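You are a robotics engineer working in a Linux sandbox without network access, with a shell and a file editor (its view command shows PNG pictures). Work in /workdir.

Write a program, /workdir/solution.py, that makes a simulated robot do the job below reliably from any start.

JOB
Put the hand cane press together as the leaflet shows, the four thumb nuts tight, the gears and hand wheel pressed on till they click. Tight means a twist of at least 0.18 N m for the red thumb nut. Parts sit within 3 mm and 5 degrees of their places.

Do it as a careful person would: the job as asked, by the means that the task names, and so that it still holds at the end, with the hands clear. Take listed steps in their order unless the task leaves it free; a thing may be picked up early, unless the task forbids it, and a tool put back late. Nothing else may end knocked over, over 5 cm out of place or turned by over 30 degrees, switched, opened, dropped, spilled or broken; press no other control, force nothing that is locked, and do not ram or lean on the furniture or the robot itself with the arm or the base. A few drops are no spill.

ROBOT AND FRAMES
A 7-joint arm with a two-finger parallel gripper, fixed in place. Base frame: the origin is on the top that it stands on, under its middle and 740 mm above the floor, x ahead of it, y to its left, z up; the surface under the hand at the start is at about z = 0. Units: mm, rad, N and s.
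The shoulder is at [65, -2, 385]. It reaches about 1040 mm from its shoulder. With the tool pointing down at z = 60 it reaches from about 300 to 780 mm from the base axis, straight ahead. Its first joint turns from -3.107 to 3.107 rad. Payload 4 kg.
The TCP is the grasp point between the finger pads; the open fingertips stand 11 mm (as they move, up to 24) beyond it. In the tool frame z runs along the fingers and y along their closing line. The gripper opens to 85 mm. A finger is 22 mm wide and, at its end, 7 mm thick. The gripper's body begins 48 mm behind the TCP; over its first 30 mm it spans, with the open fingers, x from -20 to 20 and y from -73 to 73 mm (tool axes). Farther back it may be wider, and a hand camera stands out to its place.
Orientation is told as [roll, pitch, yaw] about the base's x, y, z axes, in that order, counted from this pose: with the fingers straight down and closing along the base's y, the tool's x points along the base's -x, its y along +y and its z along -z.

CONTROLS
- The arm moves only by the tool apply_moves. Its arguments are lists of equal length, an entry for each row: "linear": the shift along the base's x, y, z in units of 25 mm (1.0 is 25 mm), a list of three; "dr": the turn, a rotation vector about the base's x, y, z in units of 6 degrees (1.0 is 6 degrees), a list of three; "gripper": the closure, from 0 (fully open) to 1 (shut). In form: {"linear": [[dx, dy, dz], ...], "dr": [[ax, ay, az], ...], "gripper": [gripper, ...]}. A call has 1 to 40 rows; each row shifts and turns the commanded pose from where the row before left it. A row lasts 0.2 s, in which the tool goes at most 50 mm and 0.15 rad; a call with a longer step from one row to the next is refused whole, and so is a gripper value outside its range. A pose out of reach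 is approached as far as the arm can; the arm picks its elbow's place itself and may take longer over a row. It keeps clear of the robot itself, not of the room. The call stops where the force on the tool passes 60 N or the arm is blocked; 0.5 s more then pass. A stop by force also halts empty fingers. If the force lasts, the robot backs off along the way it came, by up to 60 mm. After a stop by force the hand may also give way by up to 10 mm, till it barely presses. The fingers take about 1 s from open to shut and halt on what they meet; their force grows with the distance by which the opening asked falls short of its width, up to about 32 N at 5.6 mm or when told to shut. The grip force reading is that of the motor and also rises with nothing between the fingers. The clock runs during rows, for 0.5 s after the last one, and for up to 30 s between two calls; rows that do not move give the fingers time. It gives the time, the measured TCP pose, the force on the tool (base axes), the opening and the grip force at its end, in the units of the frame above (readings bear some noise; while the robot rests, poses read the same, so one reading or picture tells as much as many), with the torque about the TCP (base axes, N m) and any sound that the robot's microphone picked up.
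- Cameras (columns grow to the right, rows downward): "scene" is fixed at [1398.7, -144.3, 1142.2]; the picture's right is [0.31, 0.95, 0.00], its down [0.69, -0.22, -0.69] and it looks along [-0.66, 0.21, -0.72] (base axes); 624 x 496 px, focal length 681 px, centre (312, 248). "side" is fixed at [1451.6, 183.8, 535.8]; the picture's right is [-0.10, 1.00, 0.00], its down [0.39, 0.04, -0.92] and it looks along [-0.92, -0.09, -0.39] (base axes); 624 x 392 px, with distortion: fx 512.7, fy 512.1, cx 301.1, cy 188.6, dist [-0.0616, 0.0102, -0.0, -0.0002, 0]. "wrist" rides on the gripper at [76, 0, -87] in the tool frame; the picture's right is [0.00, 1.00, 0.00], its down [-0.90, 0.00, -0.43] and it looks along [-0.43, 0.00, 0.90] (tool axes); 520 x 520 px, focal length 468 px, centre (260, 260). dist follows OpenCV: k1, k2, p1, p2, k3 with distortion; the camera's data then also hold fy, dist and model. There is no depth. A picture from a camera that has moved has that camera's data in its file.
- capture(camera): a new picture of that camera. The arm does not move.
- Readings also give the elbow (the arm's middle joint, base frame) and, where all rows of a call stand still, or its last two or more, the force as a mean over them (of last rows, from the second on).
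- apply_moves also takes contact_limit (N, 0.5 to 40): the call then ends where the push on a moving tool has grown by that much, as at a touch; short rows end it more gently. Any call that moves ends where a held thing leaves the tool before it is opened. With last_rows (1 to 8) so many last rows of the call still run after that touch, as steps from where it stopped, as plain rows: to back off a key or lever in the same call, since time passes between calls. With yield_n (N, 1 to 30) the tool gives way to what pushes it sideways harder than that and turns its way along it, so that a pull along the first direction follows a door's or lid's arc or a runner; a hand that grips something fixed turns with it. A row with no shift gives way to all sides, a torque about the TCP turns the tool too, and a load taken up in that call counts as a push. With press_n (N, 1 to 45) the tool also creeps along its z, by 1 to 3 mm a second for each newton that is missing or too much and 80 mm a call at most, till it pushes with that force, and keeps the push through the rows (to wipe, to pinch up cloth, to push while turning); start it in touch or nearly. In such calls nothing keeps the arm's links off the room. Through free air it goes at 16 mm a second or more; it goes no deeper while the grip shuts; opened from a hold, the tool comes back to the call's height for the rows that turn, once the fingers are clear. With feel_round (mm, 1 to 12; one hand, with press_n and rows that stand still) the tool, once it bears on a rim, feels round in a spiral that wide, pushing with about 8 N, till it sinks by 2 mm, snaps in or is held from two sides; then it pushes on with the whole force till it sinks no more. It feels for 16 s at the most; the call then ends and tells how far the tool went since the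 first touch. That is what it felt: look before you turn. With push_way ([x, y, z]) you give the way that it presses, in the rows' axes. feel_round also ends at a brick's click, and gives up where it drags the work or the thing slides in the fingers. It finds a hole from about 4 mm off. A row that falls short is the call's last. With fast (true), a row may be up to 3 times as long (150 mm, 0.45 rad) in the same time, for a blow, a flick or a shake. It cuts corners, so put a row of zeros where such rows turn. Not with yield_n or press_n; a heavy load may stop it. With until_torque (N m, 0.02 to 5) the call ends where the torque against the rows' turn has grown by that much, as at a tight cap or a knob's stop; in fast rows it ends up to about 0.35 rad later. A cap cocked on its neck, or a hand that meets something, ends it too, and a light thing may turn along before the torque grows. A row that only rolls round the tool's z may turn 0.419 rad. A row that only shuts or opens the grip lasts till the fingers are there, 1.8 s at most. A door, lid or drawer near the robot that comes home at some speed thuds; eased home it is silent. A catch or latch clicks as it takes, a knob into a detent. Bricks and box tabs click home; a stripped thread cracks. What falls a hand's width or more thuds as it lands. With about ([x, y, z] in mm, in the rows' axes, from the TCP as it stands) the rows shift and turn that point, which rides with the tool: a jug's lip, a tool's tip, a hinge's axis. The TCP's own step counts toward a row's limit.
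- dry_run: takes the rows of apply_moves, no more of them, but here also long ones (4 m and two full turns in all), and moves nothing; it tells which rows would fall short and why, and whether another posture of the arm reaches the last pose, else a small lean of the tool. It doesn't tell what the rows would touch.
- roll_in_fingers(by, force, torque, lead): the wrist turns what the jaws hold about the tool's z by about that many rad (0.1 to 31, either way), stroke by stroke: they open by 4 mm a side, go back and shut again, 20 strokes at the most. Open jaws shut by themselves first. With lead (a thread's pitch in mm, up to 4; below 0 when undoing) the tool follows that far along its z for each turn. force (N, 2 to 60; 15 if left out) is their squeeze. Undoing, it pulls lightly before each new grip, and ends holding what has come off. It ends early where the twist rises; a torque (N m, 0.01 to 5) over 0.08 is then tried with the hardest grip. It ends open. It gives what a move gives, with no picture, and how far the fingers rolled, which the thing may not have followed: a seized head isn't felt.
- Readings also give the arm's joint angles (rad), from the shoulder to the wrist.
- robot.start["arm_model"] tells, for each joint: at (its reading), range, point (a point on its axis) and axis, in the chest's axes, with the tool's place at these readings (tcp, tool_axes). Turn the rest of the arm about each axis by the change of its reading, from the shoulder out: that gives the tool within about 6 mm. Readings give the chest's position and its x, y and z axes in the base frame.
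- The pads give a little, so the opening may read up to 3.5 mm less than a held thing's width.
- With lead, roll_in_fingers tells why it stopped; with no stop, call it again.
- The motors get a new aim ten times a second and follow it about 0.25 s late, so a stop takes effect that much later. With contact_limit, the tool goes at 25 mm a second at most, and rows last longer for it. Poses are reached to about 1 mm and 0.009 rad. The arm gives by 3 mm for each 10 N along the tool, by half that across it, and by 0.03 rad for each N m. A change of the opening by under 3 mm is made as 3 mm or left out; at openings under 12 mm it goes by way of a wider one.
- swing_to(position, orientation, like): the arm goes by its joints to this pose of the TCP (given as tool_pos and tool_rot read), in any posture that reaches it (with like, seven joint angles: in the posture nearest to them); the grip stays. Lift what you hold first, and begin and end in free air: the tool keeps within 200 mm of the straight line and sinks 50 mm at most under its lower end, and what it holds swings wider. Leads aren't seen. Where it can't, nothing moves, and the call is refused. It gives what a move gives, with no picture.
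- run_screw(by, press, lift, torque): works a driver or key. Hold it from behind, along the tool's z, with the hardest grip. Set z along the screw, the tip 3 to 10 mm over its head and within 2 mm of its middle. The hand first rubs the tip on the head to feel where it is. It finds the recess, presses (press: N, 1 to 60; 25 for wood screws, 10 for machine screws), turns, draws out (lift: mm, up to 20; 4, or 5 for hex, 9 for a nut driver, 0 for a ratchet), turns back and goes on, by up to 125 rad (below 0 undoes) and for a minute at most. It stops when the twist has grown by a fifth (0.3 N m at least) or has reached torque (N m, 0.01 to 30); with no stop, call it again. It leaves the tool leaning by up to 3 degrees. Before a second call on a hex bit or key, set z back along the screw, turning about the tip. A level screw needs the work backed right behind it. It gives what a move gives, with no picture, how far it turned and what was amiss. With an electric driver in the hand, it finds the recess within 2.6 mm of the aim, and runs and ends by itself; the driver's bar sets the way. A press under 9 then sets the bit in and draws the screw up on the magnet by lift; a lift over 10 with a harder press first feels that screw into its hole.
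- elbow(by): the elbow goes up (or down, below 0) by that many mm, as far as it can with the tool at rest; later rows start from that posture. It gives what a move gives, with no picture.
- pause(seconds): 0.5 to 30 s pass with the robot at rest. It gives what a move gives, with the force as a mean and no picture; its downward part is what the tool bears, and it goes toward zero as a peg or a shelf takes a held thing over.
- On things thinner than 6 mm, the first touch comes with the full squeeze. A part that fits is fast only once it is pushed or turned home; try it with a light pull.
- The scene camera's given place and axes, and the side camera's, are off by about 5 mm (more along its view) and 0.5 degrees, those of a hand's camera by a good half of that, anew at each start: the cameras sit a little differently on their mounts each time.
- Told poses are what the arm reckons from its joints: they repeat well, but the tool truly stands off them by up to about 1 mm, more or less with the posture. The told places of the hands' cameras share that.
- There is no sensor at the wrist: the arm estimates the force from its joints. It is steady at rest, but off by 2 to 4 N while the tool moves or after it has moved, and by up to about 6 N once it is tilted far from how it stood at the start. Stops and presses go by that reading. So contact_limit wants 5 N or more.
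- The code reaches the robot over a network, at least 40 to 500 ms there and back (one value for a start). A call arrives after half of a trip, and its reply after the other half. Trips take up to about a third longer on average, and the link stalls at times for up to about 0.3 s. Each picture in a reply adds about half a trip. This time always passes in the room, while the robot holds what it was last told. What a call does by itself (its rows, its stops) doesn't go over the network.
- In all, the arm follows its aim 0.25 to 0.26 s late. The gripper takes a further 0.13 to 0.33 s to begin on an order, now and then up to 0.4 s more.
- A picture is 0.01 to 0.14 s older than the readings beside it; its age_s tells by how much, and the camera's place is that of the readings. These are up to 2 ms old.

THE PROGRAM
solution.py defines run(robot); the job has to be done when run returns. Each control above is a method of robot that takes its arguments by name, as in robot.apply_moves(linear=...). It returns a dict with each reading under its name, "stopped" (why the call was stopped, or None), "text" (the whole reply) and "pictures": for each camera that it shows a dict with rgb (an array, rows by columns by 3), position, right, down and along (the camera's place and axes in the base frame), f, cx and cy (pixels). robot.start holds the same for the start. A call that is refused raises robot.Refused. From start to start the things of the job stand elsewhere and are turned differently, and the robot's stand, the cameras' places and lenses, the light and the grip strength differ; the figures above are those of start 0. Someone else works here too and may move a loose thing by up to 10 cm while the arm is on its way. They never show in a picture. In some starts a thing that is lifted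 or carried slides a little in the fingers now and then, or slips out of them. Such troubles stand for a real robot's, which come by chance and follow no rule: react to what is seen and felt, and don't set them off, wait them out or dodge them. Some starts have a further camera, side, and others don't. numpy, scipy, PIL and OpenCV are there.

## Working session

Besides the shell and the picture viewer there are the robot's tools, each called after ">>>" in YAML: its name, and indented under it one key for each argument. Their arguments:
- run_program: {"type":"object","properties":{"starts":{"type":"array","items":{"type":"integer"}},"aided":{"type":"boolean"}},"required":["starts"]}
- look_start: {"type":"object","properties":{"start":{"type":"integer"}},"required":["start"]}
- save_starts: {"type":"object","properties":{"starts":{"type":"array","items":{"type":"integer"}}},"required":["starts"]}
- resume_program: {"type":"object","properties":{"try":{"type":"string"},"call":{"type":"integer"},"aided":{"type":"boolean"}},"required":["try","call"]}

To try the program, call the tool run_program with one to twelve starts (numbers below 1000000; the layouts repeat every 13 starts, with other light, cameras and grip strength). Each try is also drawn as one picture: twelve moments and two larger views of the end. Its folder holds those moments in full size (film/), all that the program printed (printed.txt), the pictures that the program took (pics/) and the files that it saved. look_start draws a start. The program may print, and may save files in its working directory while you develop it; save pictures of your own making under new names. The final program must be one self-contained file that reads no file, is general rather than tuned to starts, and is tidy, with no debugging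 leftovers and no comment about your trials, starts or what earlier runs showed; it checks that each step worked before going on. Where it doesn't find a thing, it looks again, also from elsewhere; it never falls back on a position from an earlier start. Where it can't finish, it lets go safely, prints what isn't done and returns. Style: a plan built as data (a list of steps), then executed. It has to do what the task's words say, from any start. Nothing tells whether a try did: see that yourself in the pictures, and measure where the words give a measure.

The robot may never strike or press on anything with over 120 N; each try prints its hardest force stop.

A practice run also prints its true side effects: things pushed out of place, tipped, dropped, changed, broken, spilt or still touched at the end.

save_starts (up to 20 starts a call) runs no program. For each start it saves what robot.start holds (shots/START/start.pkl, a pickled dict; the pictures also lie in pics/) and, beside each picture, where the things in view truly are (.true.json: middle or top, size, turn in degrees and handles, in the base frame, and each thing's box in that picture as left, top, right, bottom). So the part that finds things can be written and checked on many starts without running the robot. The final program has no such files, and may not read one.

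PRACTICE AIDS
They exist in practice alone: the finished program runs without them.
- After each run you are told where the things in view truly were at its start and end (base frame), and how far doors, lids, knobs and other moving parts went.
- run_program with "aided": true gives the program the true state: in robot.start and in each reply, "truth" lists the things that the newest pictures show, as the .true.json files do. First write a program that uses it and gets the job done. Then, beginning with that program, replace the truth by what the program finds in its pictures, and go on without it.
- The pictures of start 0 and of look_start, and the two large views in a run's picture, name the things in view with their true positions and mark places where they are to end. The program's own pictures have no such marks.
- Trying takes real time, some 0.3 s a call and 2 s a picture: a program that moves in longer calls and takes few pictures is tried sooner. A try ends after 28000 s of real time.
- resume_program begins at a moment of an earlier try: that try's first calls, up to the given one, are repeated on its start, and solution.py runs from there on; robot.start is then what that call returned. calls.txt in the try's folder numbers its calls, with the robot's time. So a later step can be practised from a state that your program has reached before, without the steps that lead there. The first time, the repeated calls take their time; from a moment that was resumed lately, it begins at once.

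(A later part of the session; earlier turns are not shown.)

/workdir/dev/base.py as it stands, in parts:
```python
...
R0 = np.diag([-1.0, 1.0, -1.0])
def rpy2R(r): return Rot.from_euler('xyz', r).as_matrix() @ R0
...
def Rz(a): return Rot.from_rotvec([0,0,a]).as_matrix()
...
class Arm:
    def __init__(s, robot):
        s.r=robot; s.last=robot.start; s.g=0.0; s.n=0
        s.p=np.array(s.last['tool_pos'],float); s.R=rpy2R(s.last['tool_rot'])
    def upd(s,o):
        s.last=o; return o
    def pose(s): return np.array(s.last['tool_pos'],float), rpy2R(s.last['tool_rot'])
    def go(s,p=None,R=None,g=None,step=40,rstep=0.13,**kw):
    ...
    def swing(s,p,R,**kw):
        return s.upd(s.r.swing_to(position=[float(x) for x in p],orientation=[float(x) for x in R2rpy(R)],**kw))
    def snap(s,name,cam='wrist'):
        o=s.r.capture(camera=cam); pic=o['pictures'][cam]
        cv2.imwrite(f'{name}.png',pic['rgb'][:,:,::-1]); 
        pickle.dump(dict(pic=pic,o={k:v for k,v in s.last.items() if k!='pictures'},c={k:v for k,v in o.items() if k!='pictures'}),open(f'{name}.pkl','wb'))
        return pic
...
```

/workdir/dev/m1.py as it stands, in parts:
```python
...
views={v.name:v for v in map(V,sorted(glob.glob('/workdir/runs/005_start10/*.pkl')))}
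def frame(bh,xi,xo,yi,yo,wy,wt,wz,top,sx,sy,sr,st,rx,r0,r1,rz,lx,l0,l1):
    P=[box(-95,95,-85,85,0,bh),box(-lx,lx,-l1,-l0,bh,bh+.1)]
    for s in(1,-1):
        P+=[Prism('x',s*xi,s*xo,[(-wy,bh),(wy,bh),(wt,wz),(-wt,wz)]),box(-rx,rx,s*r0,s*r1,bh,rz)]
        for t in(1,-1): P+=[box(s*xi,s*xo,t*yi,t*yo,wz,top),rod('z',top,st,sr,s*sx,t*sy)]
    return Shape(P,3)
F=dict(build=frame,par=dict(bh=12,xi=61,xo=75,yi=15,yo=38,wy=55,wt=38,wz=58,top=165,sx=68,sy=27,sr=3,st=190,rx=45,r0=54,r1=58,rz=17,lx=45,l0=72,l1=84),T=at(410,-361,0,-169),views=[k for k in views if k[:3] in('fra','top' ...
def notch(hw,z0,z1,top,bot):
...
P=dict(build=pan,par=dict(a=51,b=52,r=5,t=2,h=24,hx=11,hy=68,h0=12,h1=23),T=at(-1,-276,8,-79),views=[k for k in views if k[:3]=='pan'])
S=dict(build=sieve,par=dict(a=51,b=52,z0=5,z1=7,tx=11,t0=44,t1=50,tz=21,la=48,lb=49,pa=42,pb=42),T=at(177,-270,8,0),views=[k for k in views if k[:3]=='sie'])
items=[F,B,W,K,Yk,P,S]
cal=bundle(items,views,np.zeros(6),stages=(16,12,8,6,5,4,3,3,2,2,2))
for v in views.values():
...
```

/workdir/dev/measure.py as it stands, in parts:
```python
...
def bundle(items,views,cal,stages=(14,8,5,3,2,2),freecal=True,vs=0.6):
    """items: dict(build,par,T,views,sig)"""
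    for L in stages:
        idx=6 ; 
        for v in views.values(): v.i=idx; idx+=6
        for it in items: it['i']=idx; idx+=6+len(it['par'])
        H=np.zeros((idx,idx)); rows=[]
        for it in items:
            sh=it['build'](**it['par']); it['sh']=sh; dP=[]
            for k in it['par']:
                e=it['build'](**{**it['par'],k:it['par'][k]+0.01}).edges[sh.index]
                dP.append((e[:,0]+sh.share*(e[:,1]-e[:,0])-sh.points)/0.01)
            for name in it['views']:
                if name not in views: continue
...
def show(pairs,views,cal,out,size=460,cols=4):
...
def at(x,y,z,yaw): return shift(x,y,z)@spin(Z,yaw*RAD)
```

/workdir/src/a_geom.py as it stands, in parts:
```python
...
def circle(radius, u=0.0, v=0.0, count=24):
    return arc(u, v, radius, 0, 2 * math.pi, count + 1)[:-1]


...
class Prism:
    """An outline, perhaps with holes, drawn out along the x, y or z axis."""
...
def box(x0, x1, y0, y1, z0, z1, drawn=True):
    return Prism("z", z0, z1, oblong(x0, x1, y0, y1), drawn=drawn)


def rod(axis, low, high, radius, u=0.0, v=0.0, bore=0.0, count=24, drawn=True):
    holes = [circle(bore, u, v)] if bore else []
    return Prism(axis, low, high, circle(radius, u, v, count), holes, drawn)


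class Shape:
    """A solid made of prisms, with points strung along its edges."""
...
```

View /workdir/v/a.png

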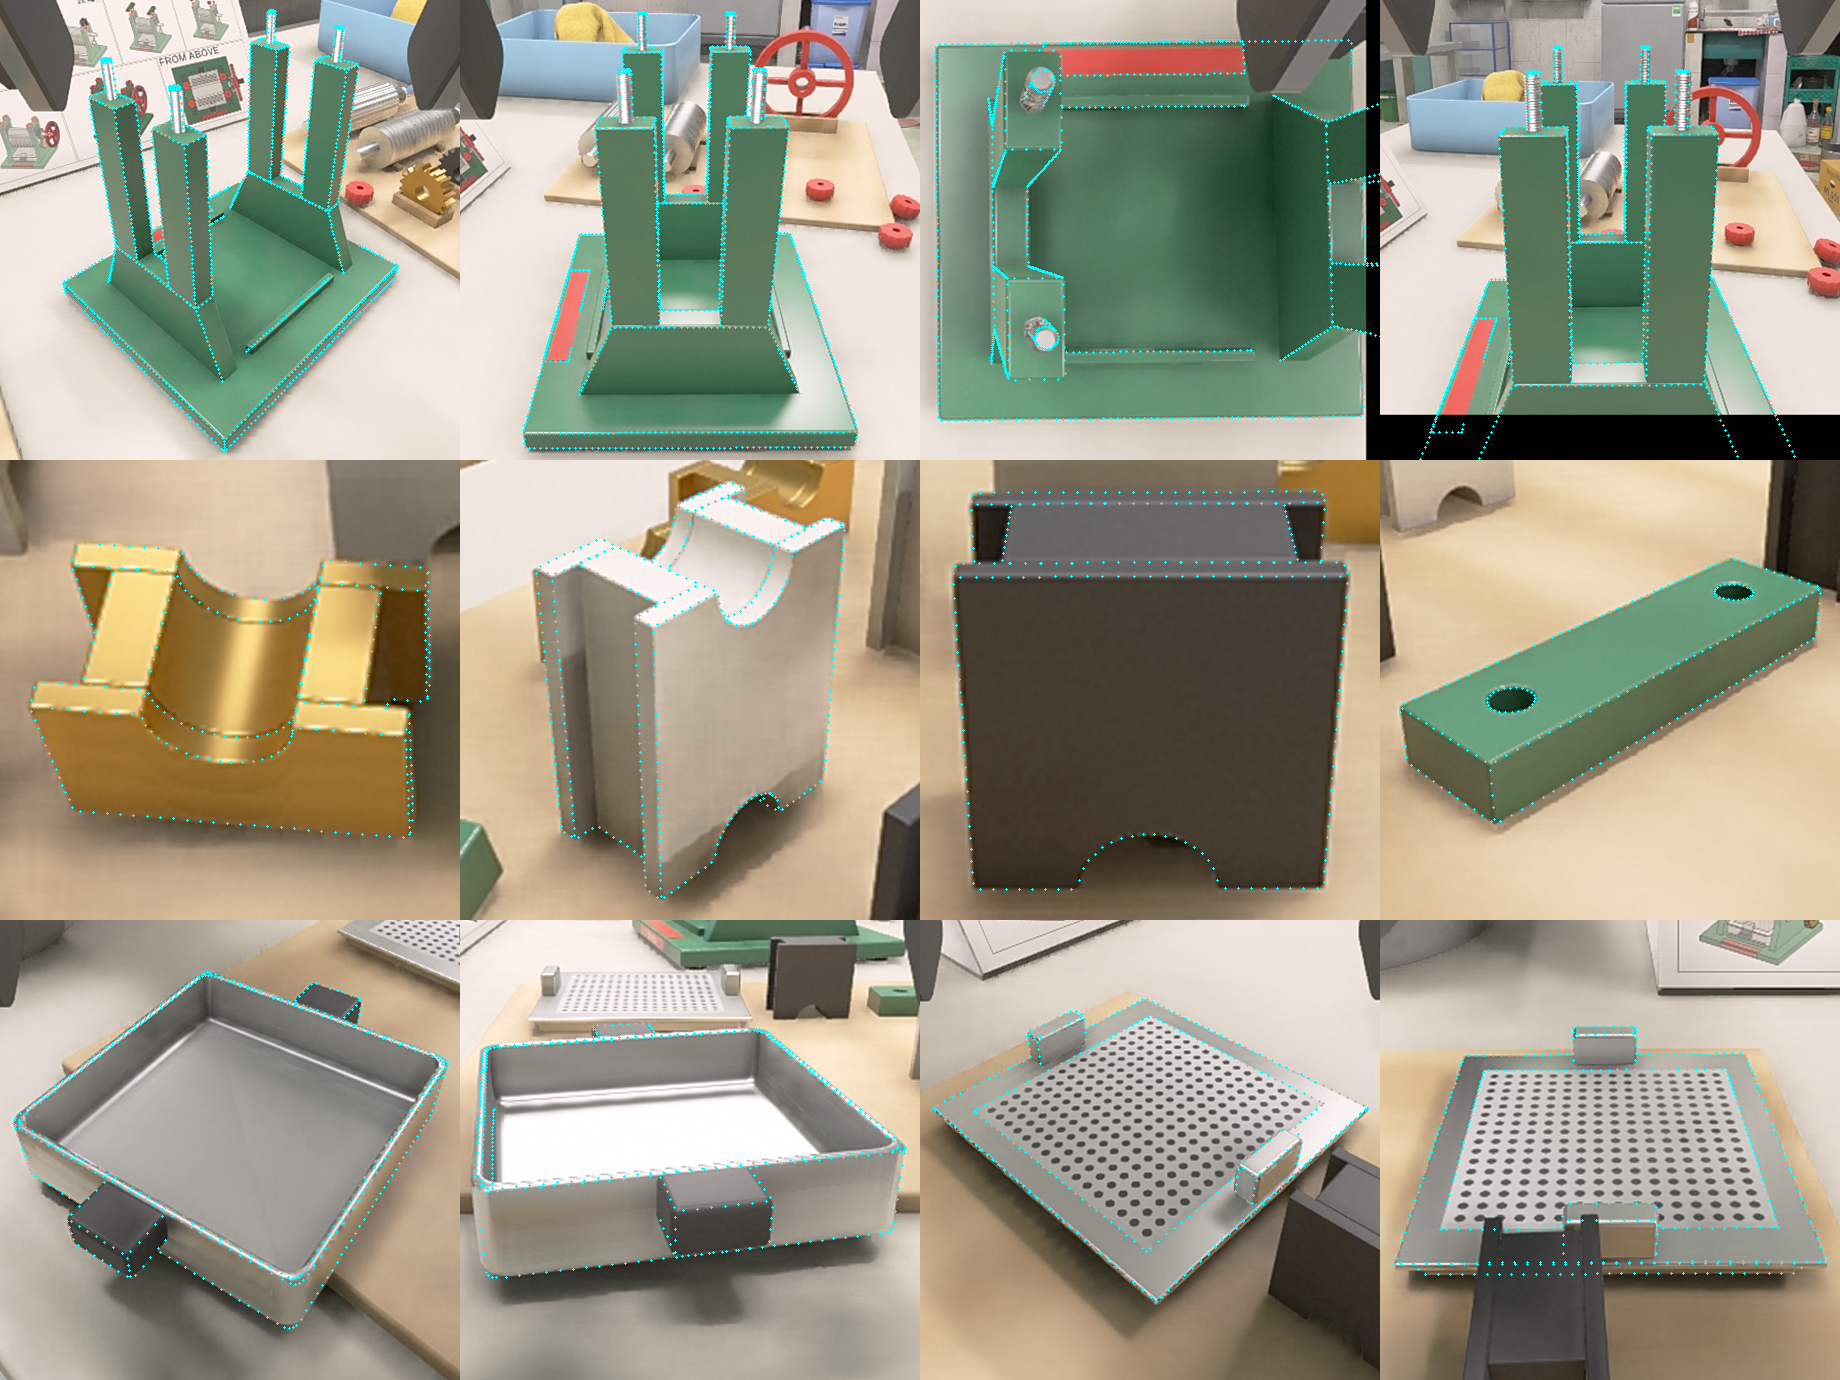

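```bash
cd /workdir/dev; python3 - <<'EOF'
s=open('m1.py').read()
s=s.replace("def frame(bh,","def frame(b0,bh,").replace("box(-95,95,-85,85,0,bh)","box(-95,95,-85,85,b0,bh)")
s=s.replace("par=dict(bh=12,xi=61,xo=75,yi=15,yo=38,wy=55,wt=38,wz=58,top=165,sx=68,sy=27,sr=3,st=190,rx=45,r0=54,r1=58,rz=17,lx=45,l0=72,l1=84)","par=dict(b0=2,bh=14,xi=58,xo=72,yi=15,yo=39,wy=60,wt=39,wz=62,top=167,sx=65,sy=27,sr=3,st=190,rx=45,r0=54,r1=58,rz=18,lx=45,l0=71,l1=83),sig=[1,1,.01,.001,.001,.02]")
s=s.replace("bundle(items,views,np.zeros(6),stages=(16,12,8,6,5,4,3,3,2,2,2))","bundle(items,views,np.array([3.06,-2.07,1.15,-.0066,.0046,.0044]),stages=(4,3,3,2,2,2,2))")
s=s.replace("a=51,b=52,z0=5,z1=7,tx=11,t0=44,t1=50,tz=21,la=48,lb=49,pa=42,pb=42","a=51,b=52,z0=6.5,z1=8,tx=11,t0=44,t1=50,tz=20,la=47,lb=48,pa=42,pb=40")
s=s[:s.index('for v in views.values():\n    if abs')]
open('m1b.py','w').write(s)
EOF
python3 m1b.py
cat > m2.py <<'EOF'
from measure import *
views={v.name:v for v in map(V,sorted(glob.glob('/workdir/runs/006_start0/*.pkl')))}
def roller(r,h,sr,a,b,c0,c1,cr): return Shape([rod('x',-h,h,r,count=36),rod('x',-a,-h,sr),rod('x',h,b,sr),rod('x',c0,c1,cr)],3)
def teeth(n,ro,ri,w0,w1,ph=0):
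    o=[]
    for k in range(n):
        a=2*math.pi*k/n+math.pi/2+ph
        o+=[(r*math.cos(a+d),r*math.sin(a+d)) for r,d in((ri,-w1/ri),(ro,-w0/ro),(ro,w0/ro),(ri,w1/ri))]
    return o
import os
N=int(os.environ.get('N',20))
def gear(ro,ri,w0,w1,t,b,hx,hy,hz,z0): return Shape([Prism('x',-t,t,teeth(N,ro,ri,w0,w1),[circle(b)]),box(-hx,hx,-hy,hy,z0,hz)],2)
def wheel(ro,ri,t,hr,h0,h1,b,kr,kz,k0,k1,s,hx,hy,hz,z0):
    return Shape([Prism('x',-t,t,circle(ro,count=48),[circle(ri,count=48)]),rod('x',h0,h1,hr,bore=b),rod('x',k0,k1,kr,0,kz),box(-hx,hx,-hy,hy,z0,hz)]+[rod(a,q*13,q*46,s) for a in 'yz' for q in(1,-1)],3)
def nut(r,a,z0,z1,b,cr,n=12):
    o=[((r-a*(k%2))*math.cos(k*math.pi/n),(r-a*(k%2))*math.sin(k*math.pi/n)) for k in range(2*n)]
    return Shape([rod('z',z0,z1,r,bore=b),rod('z',0,z0,cr)],1.5)
sg=[3,3,3,.03,.03,.05]
RS=dict(build=roller,par=dict(r=22,h=52,sr=7,a=77,b=95,c0=78,c1=81,cr=10),T=at(228+6.4,345-6.4,30,135),views=[k for k in views if k[:2]=='rs']+['rl_45_60','rl_135_88'],sig=[3,3,1,.001,.02,.03])
RL=dict(build=roller,par=dict(r=22,h=52,sr=7,a=77,b=116,c0=78,c1=81,cr=10),T=at(167+13.8,299-13.8,30,135),views=[k for k in views if k[:2]=='rl'],sig=[3,3,1,.001,.02,.03])
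gp=dict(ro=25,ri=21,w0=1,w1=2,t=7,b=7,hx=12,hy=25,hz=-13,z0=-25)
GB=dict(build=gear,par=dict(gp),T=at(336,343,33,135),views=[k for k in views if k[:2]=='gb'],sig=[3,3,3,.1,.02,.03])
GK=dict(build=gear,par=dict(gp),T=at(297,382,33,135),views=[k for k in views if k[:2]=='gk']+['gb_90_40'],sig=[3,3,3,.1,.02,.03])
WH=dict(build=wheel,par=dict(ro=55,ri=45,t=6,hr=14,h0=-10,h1=10,b=7,kr=7,kz=48,k0=10,k1=30,s=4,hx=12,hy=42,hz=-40,z0=-55),T=at(238,494,63,135),views=[k for k in views if k[:2]=='wh'],sig=[5,5,3,.03,.02,.03])
NU=dict(build=nut,par=dict(r=12.6,a=1,z0=5,z1=15,b=3,cr=7),T=at(255,417,8,0),views=['nut_45_45','nut_45_88','whe_45_35','whe_0_35','whe_90_35','rs_0_45','rs_-45_40','rs_135_88','rs_45_50'])
items=[RS,RL,GB,GK,WH,NU]
cal=bundle(items,views,np.zeros(6),stages=(16,12,8,8,6,6,5,4,3,3,2,2,2))
show([(RS,'rs_45_88'),(RS,'rs_0_45'),(RL,'rl_45_60'),(RL,'rl_-45_40'),(GB,'gb_135_25'),(GB,'gb_180_40'),(GK,'gk_-45_45'),(NU,'whe_45_35'),(WH,'whe_0_35'),(WH,'whe_135_25'),(WH,'whe_45_88'),(WH,'whe_45_35')],views,cal,'/workdir/v/a.png')
EOF
python3 m2.py
```

```text
inl 0.91 rms 0.37 cal [ 3.0627 -2.0951  0.2905 -0.0072  0.0047  0.0041]
frame [ 410.2 -360.8    0. ] [  -0.    -0.  -168.7] {'b0': 2.6, 'bh': 14.21, 'xi': 57.85, 'xo': 71.08, 'yi': 15.24, 'yo': 39.01, 'wy': 60.26, 'wt': 39.38, 'wz': 62.73, 'top': 167.97, 'sx': 64.82, 'sy': 26.87, 'sr': 2.51, 'st': 189.45, 'rx': 44.67, 'r0': 54.49, 'r1': 58.92, 'rz': 20.49, 'lx': 45.66, 'l0': 70.22, 'l1': 82.93}
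bronze [  20.7 -444.5    7.6] [-0.1 -0.  -5.9] {'ox': 10.9, 'ix': 7.75, 'oy': 18.97, 'iy': 14.35, 'h': 19.88, 'w': 7.71, 'd': 7.34}
white [  58.8 -471.4    8.4] [0.1 0.1 1. ] {'ox': 10.98, 'ix': 7.76, 'oy': 18.94, 'iy': 14.52, 'h': 45.86, 'w': 7.44, 'd': 7.55, 'w2': 7.56, 'd2': 7.18}
black [ 114.8 -470.     8. ] [ 0.   0.  -0.1] {'ox': 11.01, 'ix': 7.75, 'oy': 18.99, 'iy': 14.53, 'h': 37.12, 'w': 7.6, 'd': 7.19}
yoke [ 168.2 -429.6    8. ] [ 0.  -0.  -0.1] {'x': 10.97, 'y': 40.08, 'h': 10.54, 'hy': 27.19, 'r': 3.7}
pan [  -1.3 -275.9    8. ] [ -0.1  -0.1 -79.1] {'a': 50.32, 'b': 51.5, 'r': 3.15, 't': 1.22, 'h': 22.28, 'hx': 10.18, 'hy': 67.73, 'h0': 11.52, 'h1': 22.65}
sieve [ 176.8 -270.     8.1] [-0.1  0.1 -0. ] {'a': 50.85, 'b': 51.75, 'z0': 6.04, 'z1': 8.42, 'tx': 10.91, 't0': 44.37, 't1': 50.27, 'tz': 20.31, 'la': 47.04, 'lb': 47.45, 'pa': 42.29, 'pb': 40.24}
inl 0.69 rms 0.47 cal [ 1.4478e+00 -7.1360e-01 -8.2500e-02 -4.2000e-03  2.6000e-03 -3.0000e-04]
roller [233.4 339.3  29.6] [-0.000e+00  1.000e-01  1.349e+02] {'r': 21.59, 'h': 51.17, 'sr': 6.92, 'a': 77.03, 'b': 92.3, 'c0': 77.46, 'c1': 80.55, 'cr': 10.37}
roller [180.3 286.3  29. ] [-0.00e+00  1.00e-01  1.35e+02] {'r': 21.52, 'h': 51.15, 'sr': 6.93, 'a': 77.22, 'b': 114.34, 'c0': 77.61, 'c1': 77.65, 'cr': 10.52}
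gear [340.3 342.3  30.3] [-9.500e+00 -1.000e-01  1.346e+02] {'ro': 23.74, 'ri': 22.23, 'w0': -0.3, 'w1': 3.35, 't': 5.94, 'b': 4.92, 'hx': 11.65, 'hy': 23.29, 'hz': -7.97, 'z0': -24.38}
gear [303.1 382.7  30.2] [ -8.9   0.2 134.8] {'ro': 24.45, 'ri': 20.79, 'w0': 1.04, 'w1': 1.9, 't': 6.0, 'b': 7.33, 'hx': 11.73, 'hy': 25.24, 'hz': -8.35, 'z0': -23.63}
wheel [243.1 499.1  64.4] [0.00e+00 1.00e-01 1.35e+02] {'ro': 52.76, 'ri': 43.44, 't': 5.91, 'hr': 11.12, 'h0': -10.91, 'h1': 9.74, 'b': 11.21, 'kr': 7.3, 'kz': 46.79, 'k0': 7.83, 'k1': 29.06, 's': 4.59, 'hx': 11.89, 'hy': 40.52, 'hz': -39.12, 'z0': -56.49}
nut [254.5 417.1   8. ] [-0.   0.1  0.2] {'r': 12.02, 'a': 1.0, 'z0': 4.13, 'z1': 14.77, 'b': 2.97, 'cr': 7.78}
```

View /workdir/v/a.png

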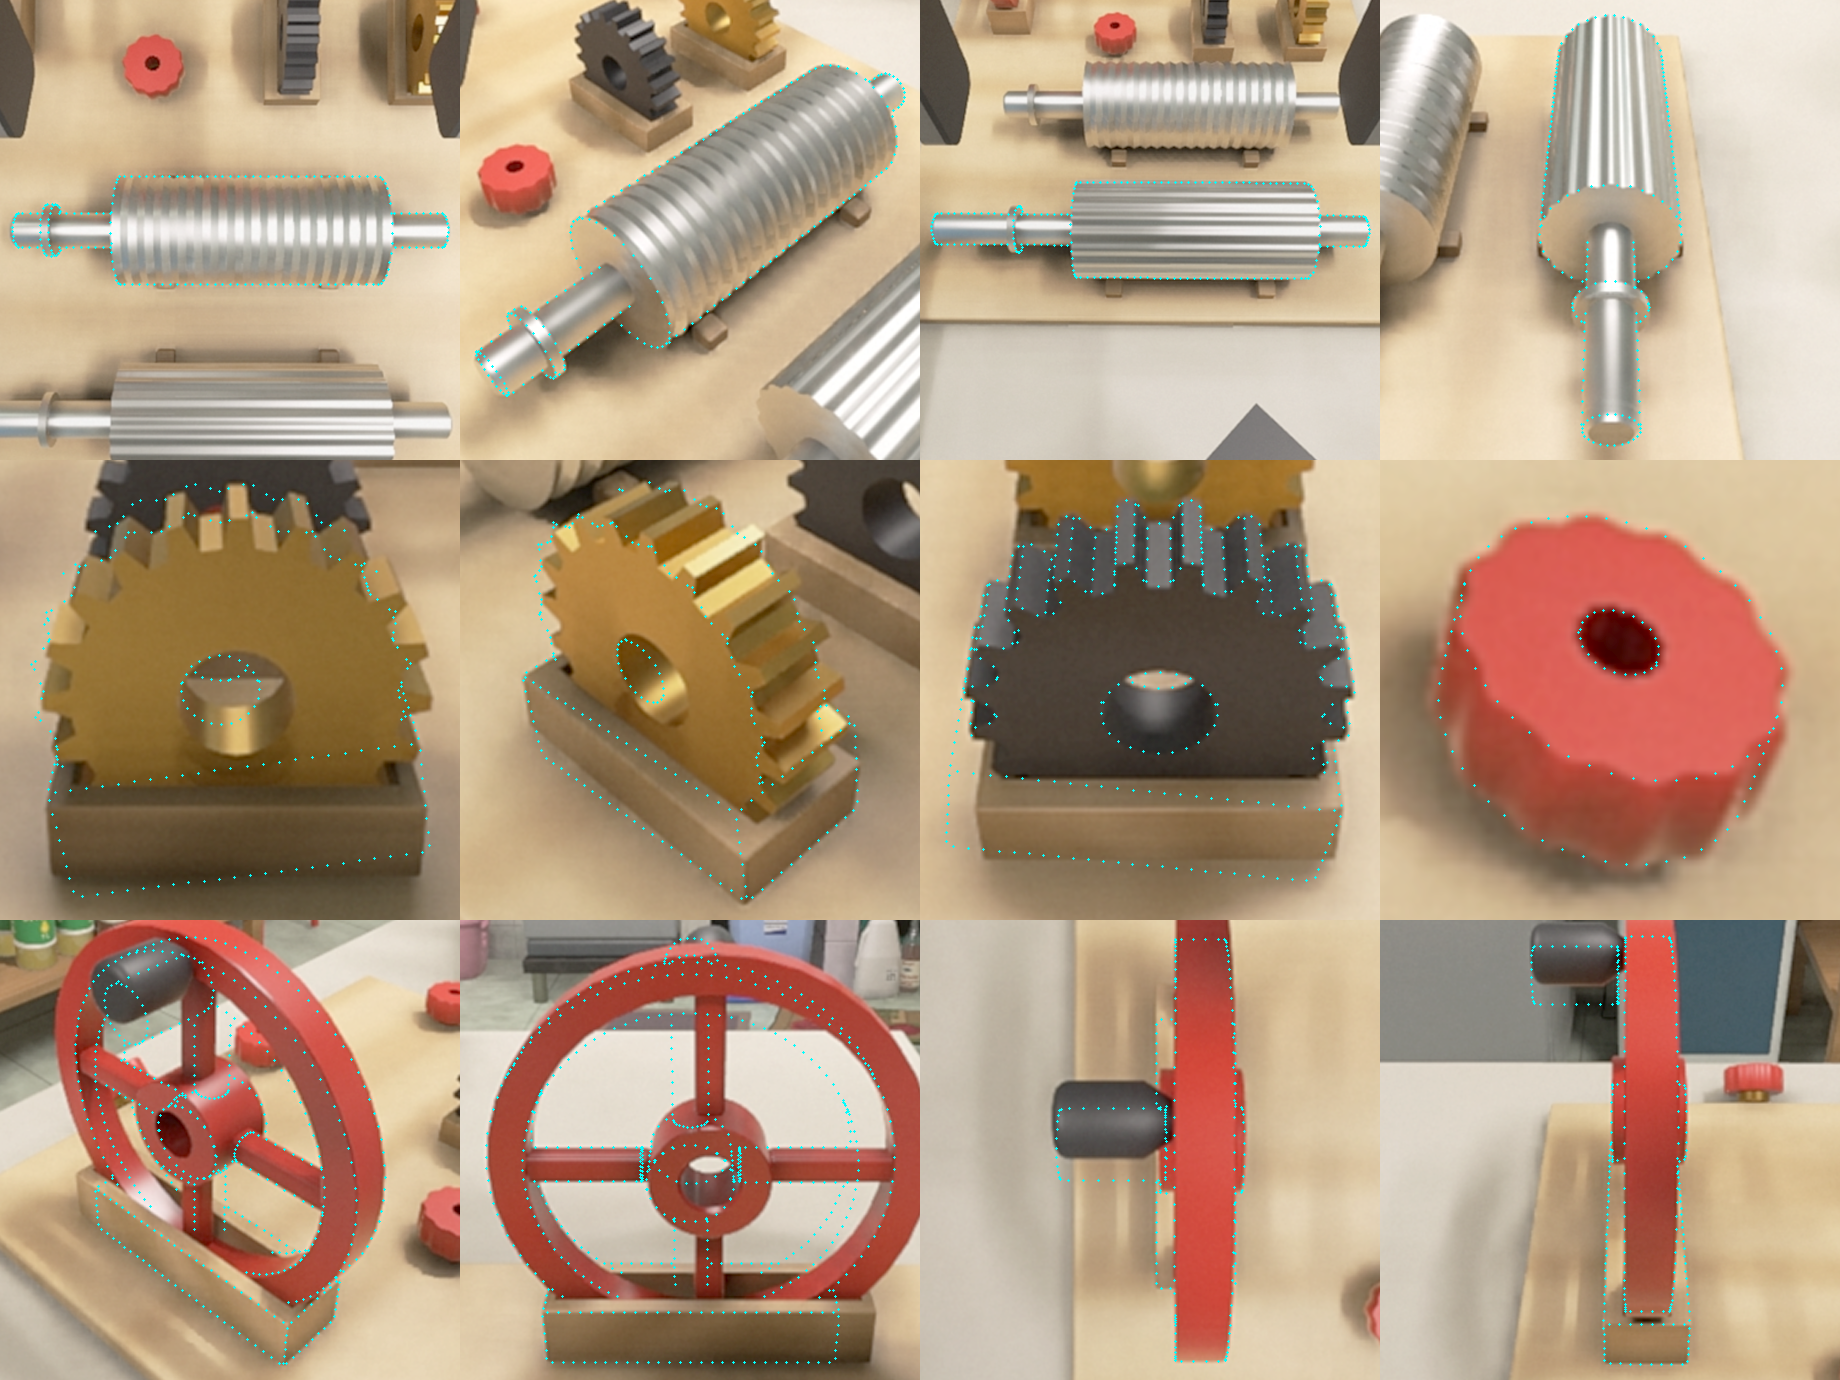

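```bash
cd /workdir/dev; python3 - <<'EOF'
s=open('m2.py').read()
s=s.replace("def gear(ro,ri,w0,w1,t,b,hx,hy,hz,z0): return Shape([Prism('x',-t,t,teeth(N,ro,ri,w0,w1)","def gear(ro,ri,w0,w1,t,b,hx,hy,hz,z0,ph): return Shape([Prism('x',-t,t,teeth(N,ro,ri,w0,w1,ph/20)")
s=s.replace("gp=dict(ro=25,ri=21,w0=1,w1=2,t=7,b=7,hx=12,hy=25,hz=-13,z0=-25)","gp=dict(ro=24.5,ri=20.8,w0=1,w1=1.9,t=6,b=7.3,hx=11.7,hy=24,hz=-10,z0=-23,ph=0)")
s=s.replace("T=at(336,343,33,135)","T=at(342,343.8,30.5,135)").replace("par=dict(gp),T=at(297,382,33,135)","par=dict(gp,ph=3.14),T=at(303.1,382.7,30.5,135)").replace("[3,3,3,.1,.02,.03]","[3,3,3,.001,.02,.03]")
s=s.replace("ro=55,ri=45,t=6,hr=14,h0=-10,h1=10,b=7,kr=7,kz=48,k0=10,k1=30,s=4,hx=12,hy=42,hz=-40,z0=-55),T=at(238,494,63,135)","ro=58,ri=48,t=6,hr=16,h0=-10,h1=10,b=7,kr=7.5,kz=50,k0=12,k1=30,s=4,hx=11,hy=45,hz=-42,z0=-58),T=at(246.7,502.7,66,135)").replace("q*13,q*46","q*15,q*49")
s=s.replace("c0=78,c1=81,cr=10","c0=77.4,c1=80.5,cr=10.3").replace("b=95","b=92.5").replace("b=116","b=114.5").replace("h=52","h=51").replace("+6.4,345-6.4","+5.4,345-5.7").replace("+13.8,299-13.8","+13.3,299-12.7")
s=s.replace("np.zeros(6),stages=(16,12,8,8,6,6,5,4,3,3,2,2,2)","np.array([1.4,-.7,0,-.004,.0026,0]),stages=(8,6,6,5,4,3,3,2,2,2)")
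s=s[:s.index('show(')]+"show([(GB,'gb_135_25'),(WH,'whe_0_35'),(WH,'whe_135_25'),(WH,'whe_45_88')],views,cal,'/workdir/v/a.png')\n"
open('m2b.py','w').write(s)
EOF
python3 m2b.py
cd /workdir; cat > solution.py <<'EOF'
import sys; sys.path.insert(0,'/workdir/dev')
from base import *
def run(robot):
    a=Arm(robot)
    s=robot.start['pictures']['scene']; c=np.array(s['position']); al=np.array(s['along'])
    print(c,al,s['f'])
    # hold the hand in front of the scene camera, tool z across the view
    p=c+al*430+np.array(s['down'])*110
    zt=np.array(s['down']); 
    for k,(ang,g) in enumerate([(0,0),(90,0),(180,0),(-90,0),(180,0.5),(180,1.0),(90,1.0)]):
        xt=-al*math.cos(math.radians(ang))+np.array(s['right'])*math.sin(math.radians(ang))
        R=np.c_[xt,np.cross(zt,xt),zt]; U,_,W=np.linalg.svd(R); R=U@W
        try:
            if k==0: q,_=a.pose(); a.go([q[0],q[1],480])
            a.swing(p,R); a.go(p,R,g=g); a.go(p,R,g=g); a.snap(f'hand_{ang}_{g}','scene'); a.snap(f'fing_{ang}_{g}'); print(a.last['finger_gap'],a.last['tool_pos'])
        except robot.Refused as e: print(ang,e)
EOF
```

```text
inl 0.88 rms 0.41 cal [ 1.2667 -0.5523 -0.0231 -0.0031  0.0034 -0.0019]
roller [233.4 339.3  29.5] [-0.00e+00  1.00e-01  1.35e+02] {'r': 21.59, 'h': 51.15, 'sr': 6.92, 'a': 77.0, 'b': 92.27, 'c0': 77.43, 'c1': 80.52, 'cr': 10.37}
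roller [180.4 286.3  29. ] [-0.00e+00  1.00e-01  1.35e+02] {'r': 21.51, 'h': 51.13, 'sr': 6.93, 'a': 77.19, 'b': 114.27, 'c0': 77.62, 'c1': 80.69, 'cr': 10.47}
gear [342.1 343.7  29.8] [-0.00e+00  1.00e-01  1.35e+02] {'ro': 24.5, 'ri': 20.87, 'w0': 1.08, 'w1': 1.92, 't': 6.02, 'b': 7.33, 'hx': 11.94, 'hy': 23.82, 'hz': -11.64, 'z0': -22.06, 'ph': -0.03}
gear [303.1 382.7  29.8] [ -0.    0.2 134.9] {'ro': 24.46, 'ri': 20.8, 'w0': 1.04, 'w1': 1.9, 't': 5.99, 'b': 7.36, 'hx': 11.94, 'hy': 23.77, 'hz': -12.0, 'z0': -22.14, 'ph': 3.1}
wheel [246.5 502.6  64.5] [-1.00e-01  1.00e-01  1.35e+02] {'ro': 57.63, 'ri': 48.05, 't': 5.79, 'hr': 15.86, 'h0': -10.49, 'h1': 9.69, 'b': 7.2, 'kr': 7.73, 'kz': 50.01, 'k0': 7.9, 'k1': 28.14, 's': 4.56, 'hx': 11.87, 'hy': 45.71, 'hz': -39.25, 'z0': -56.67}
nut [254.4 417.2   8. ] [-0.   0.2 -0.9] {'r': 12.01, 'a': 1.0, 'z0': 4.01, 'z1': 14.65, 'b': 2.97, 'cr': 7.89}
```

View /workdir/v/a.png

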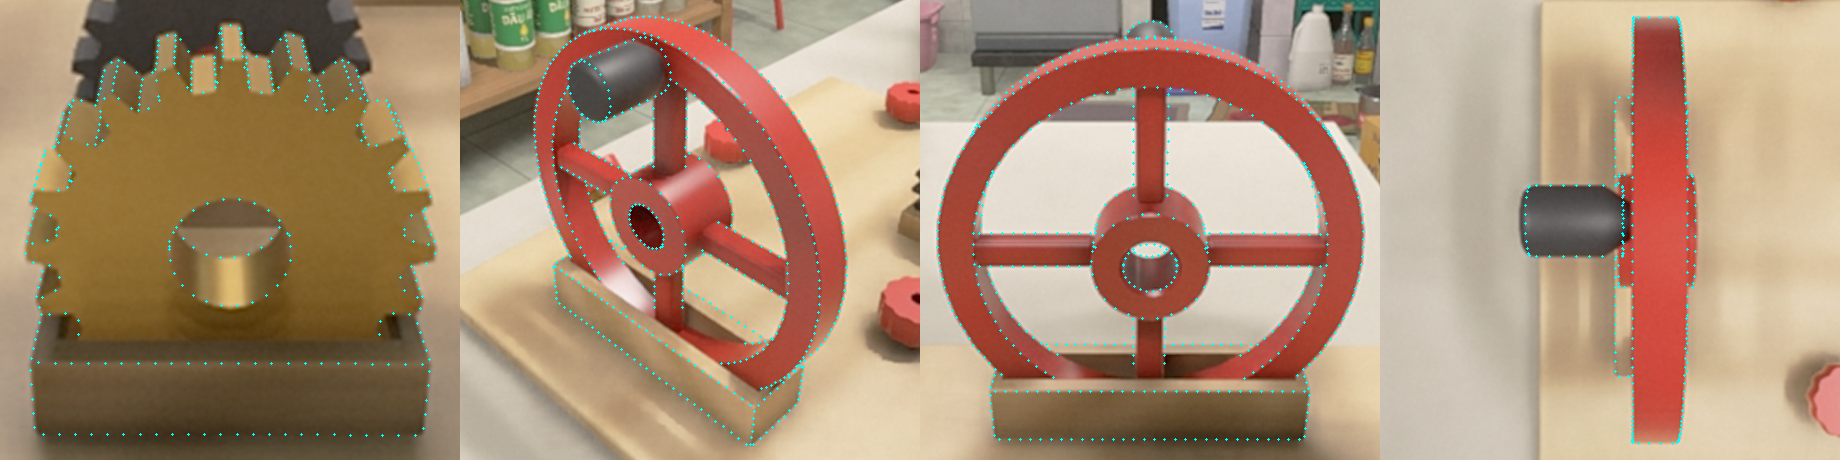

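>>> run_program:
  starts: [3]

```text
start 3: the program ran to its end; ended at 45 s after 36 calls; force stops 0; side effects: none; picture: runs/007_start3/film.png
truly, at the start (base frame, mm): green cane press frame middle [506.0, 0.0, 95.0], turned -56.0 degrees; steel juice pan middle [255.0, -198.0, 20.0], turned 45.0 degrees; pulp sieve middle [351.0, -101.0, 19.0], turned 45.0 degrees; bronze bearing middle [303.0, -324.0, 18.0], turned -60.0 degrees; white spacer bearing middle [357.0, -272.0, 31.0], turned 45.0 degrees; black pressure bearing middle [396.0, -233.0, 27.0], turned 45.0 degrees; green yoke middle [418.0, -165.0, 14.0], turned 139.0 degrees; bronze bearing middle [372.0, -389.0, 18.0], turned -94.0 degrees; white spacer bearing middle [410.0, -325.0, 31.0], turned 45.0 degrees; black pressure bearing middle [449.0, -286.0, 27.0], turned 45.0 degrees; green yoke middle [482.0, -219.0, 14.0], turned 98.0 degrees; grooved short roller middle [734.0, 232.0, 30.0], turned 134.0 degrees; fluted long roller middle [688.0, 293.0, 30.0], turned 136.0 degrees; red thumb nut middle [900.0, 127.0, 16.0], turned -29.0 degrees; red thumb nut middle [774.0, 64.0, 16.0], turned -145.0 degrees; red thumb nut middle [710.0, 85.0, 16.0], turned -46.0 degrees
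truly, at the end (base frame, mm): green cane press frame middle [506.0, 0.0, 95.0], turned -56.0 degrees; steel juice pan middle [255.0, -198.0, 20.0], turned 45.0 degrees; pulp sieve middle [351.0, -101.0, 19.0], turned 45.0 degrees; bronze bearing middle [303.0, -324.0, 18.0], turned -60.0 degrees; white spacer bearing middle [357.0, -272.0, 31.0], turned 45.0 degrees; black pressure bearing middle [396.0, -233.0, 27.0], turned 45.0 degrees; green yoke middle [418.0, -165.0, 14.0], turned 139.0 degrees; bronze bearing middle [372.0, -389.0, 18.0], turned -94.0 degrees; white spacer bearing middle [410.0, -325.0, 31.0], turned 45.0 degrees; black pressure bearing middle [449.0, -286.0, 27.0], turned 45.0 degrees; green yoke middle [482.0, -219.0, 14.0], turned 98.0 degrees; grooved short roller middle [734.0, 232.0, 30.0], turned 134.0 degrees; fluted long roller middle [688.0, 293.0, 30.0], turned 136.0 degrees; red thumb nut middle [900.0, 127.0, 16.0], turned -29.0 degrees; red thumb nut middle [774.0, 64.0, 16.0], turned -145.0 degrees; red thumb nut middle [710.0, 85.0, 16.0], turned -46.0 degrees
[ 309.4 -765.2  758.8] [ 0.2015  0.7047 -0.6803] 522.6
85.3 [375.5, -534.0, 385.6]
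85.3 [376.1, -534.5, 386.3]
85.3 [375.6, -534.0, 385.4]
85.3 [374.5, -534.7, 385.6]
42.5 [375.3, -534.9, 385.5]
0.0 [375.7, -533.8, 385.8]
0.0 [375.3, -534.1, 385.7]
```

```bash
cd /workdir/dev; cat > hand.py <<'EOF'
from base import *
ims=[]
for n in ['90_0','-90_0','0_0','180_0','180_0.5','180_1.0']:
    d=pickle.load(open(f'/workdir/runs/007_start3/hand_{n}.pkl','rb')); p=d['pic']; o=d['o']
    P=np.array(o['tool_pos']); R=rpy2R(o['tool_rot'])
    ax=0 if '90' in n else 1
    S=2.0
    u=(np.arange(600)-300)/S; v=(np.arange(660)-600)/S
    U,Vv=np.meshgrid(u,v); L=np.zeros(U.shape+(3,)); L[...,ax]=U; L[...,2]=Vv
    W=L@R.T+P-p['position']; z=W@p['along']
    im=cv2.remap(p['rgb'][:,:,::-1],(W@p['right']/z*p['f']+p['cx']-.5).astype('f4'),(W@p['down']/z*p['f']+p['cy']-.5).astype('f4'),cv2.INTER_CUBIC)
    im=(255*(im/255.)**0.55).astype(np.uint8); g=im.copy()
    for a in range(-140,150,20): cv2.line(g,(int(300+a*S),0),(int(300+a*S),659),(0,0,255),1); cv2.putText(im,str(a),(int(290+a*S),655),0,0.35,(255,0,0),1)
    for a in range(-280,30,20): cv2.line(g,(0,int(600+a*S)),(599,int(600+a*S)),(0,0,255),1); cv2.putText(im,str(a),(0,int(600+a*S)),0,0.35,(255,0,0),1)
    ims.append(cv2.addWeighted(im,.75,g,.25,0))
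cv2.imwrite('/workdir/v/a.png',np.vstack([np.hstack(ims[:3]),np.hstack(ims[3:])]))
EOF
python3 hand.py
```

```text
(no output)
```

View /workdir/v/a.png

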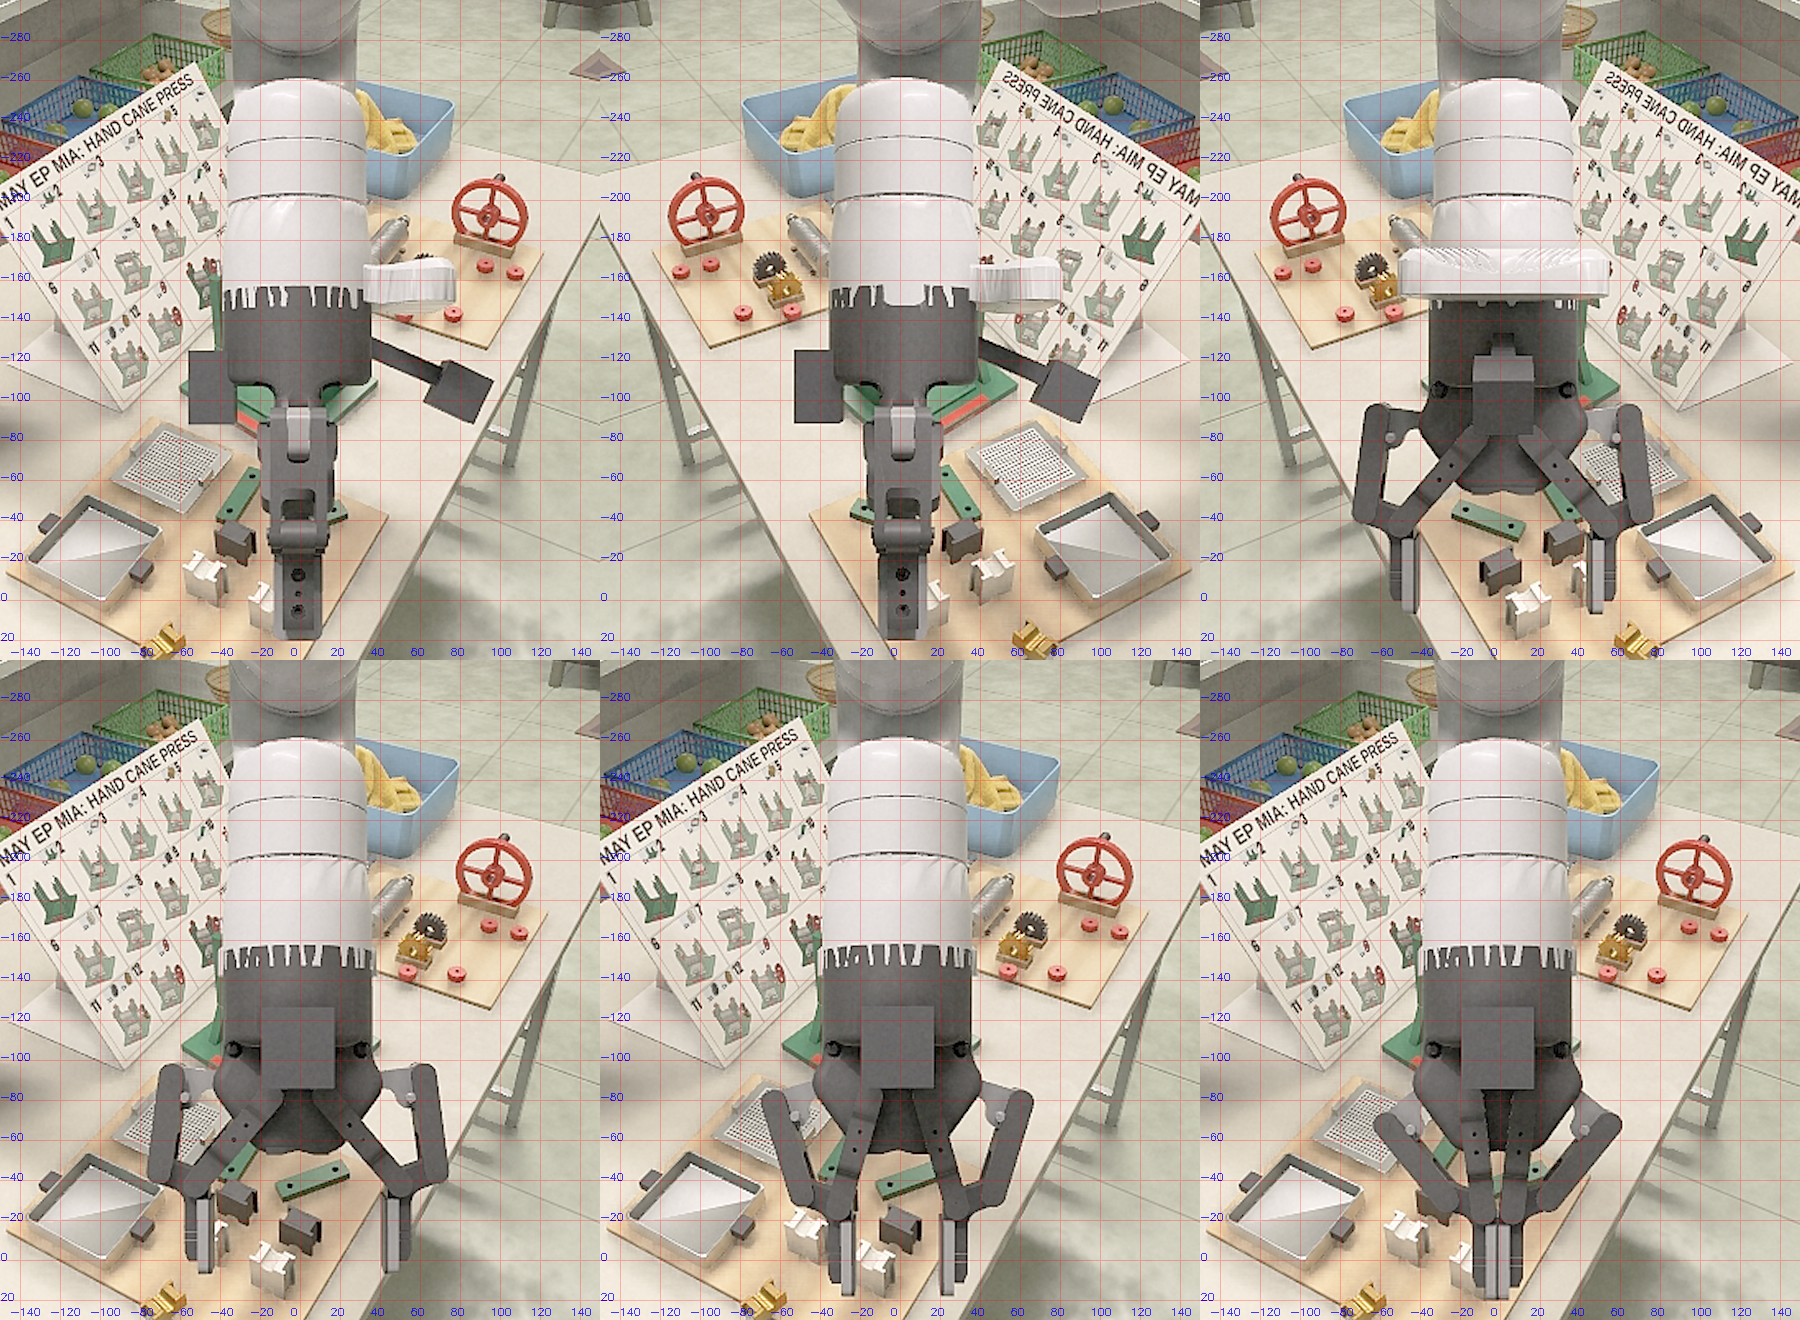

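```bash
cd /workdir
cat > solution.py <<'EOF'
import sys; sys.path.insert(0,'/workdir/dev')
from base import *
def run(robot):
    a=Arm(robot)
    cmd=a.p.copy(); Rc=a.R.copy()
    def mv(d,rv=(0,0,0),n=1,pad=0,g=0,**kw):
        nonlocal cmd,Rc
        d=np.array(d,float); rv=np.array(rv,float)
        o=a.upd(robot.apply_moves(linear=[list(d/n/25)]*n+[[0,0,0]]*pad,dr=[list(np.degrees(rv)/n/6)]*n+[[0,0,0]]*pad,gripper=[g]*(n+pad),**kw))
        cmd=cmd+d; Rc=Rot.from_rotvec(rv).as_matrix()@Rc
        p,R=a.pose(); print(d.round(1),'err',(p-cmd).round(1),(Rot.from_matrix(R@Rc.T).as_rotvec()*1000).round(0),'F',o['ft_force'],o['stopped'] or '')
        if o['stopped']: cmd=p;Rc=R
        return o
    mv([200,60,0],n=8); mv([0,0,0]); mv([0,0,0])
    for k in range(4): mv([0.3,0,0])
    for k in range(3): mv([0,-0.5,0])
    for k in range(3): mv([0,0,-2])
    mv([0,0,-30],n=3); mv([0,0,0],rv=(0.004,0,0)); mv([0,0,0],rv=(0.004,0,0)); mv([0,0,0],rv=(0,0,0.5),n=4)
    print(robot.dry_run(linear=[[4,0,0],[10,0,0],[10,0,0]],dr=[[0,0,0]]*3,gripper=[0]*3))
    print({k:v for k,v in robot.dry_run(linear=[[1,0,0]],dr=[[0,0,5]],gripper=[0]).items()})
    # push on the frame's drive side wall
    F=np.array([410.2,-360.8,0]); Rf=Rz(math.radians(-168.7))
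    R=Rf@Rot.from_rotvec([0,math.radians(35),0]).as_matrix()@Rz(math.pi)@R0
    p=F+Rf@[110,0,70]
    a.g=1; a.go([p[0],p[1],300]); a.swing([p[0],p[1],300],R); a.go(p,R); cmd=p; Rc=R
    o=mv(Rf@[-30,0,0],n=15,g=1,contact_limit=8); print(o)
    for k in range(12):
        o=mv(Rf@[-1.5,0,0],g=1,pad=2)
    mv(Rf@[30,0,0],n=2,g=1)
EOF
```

```text
(no output)
```

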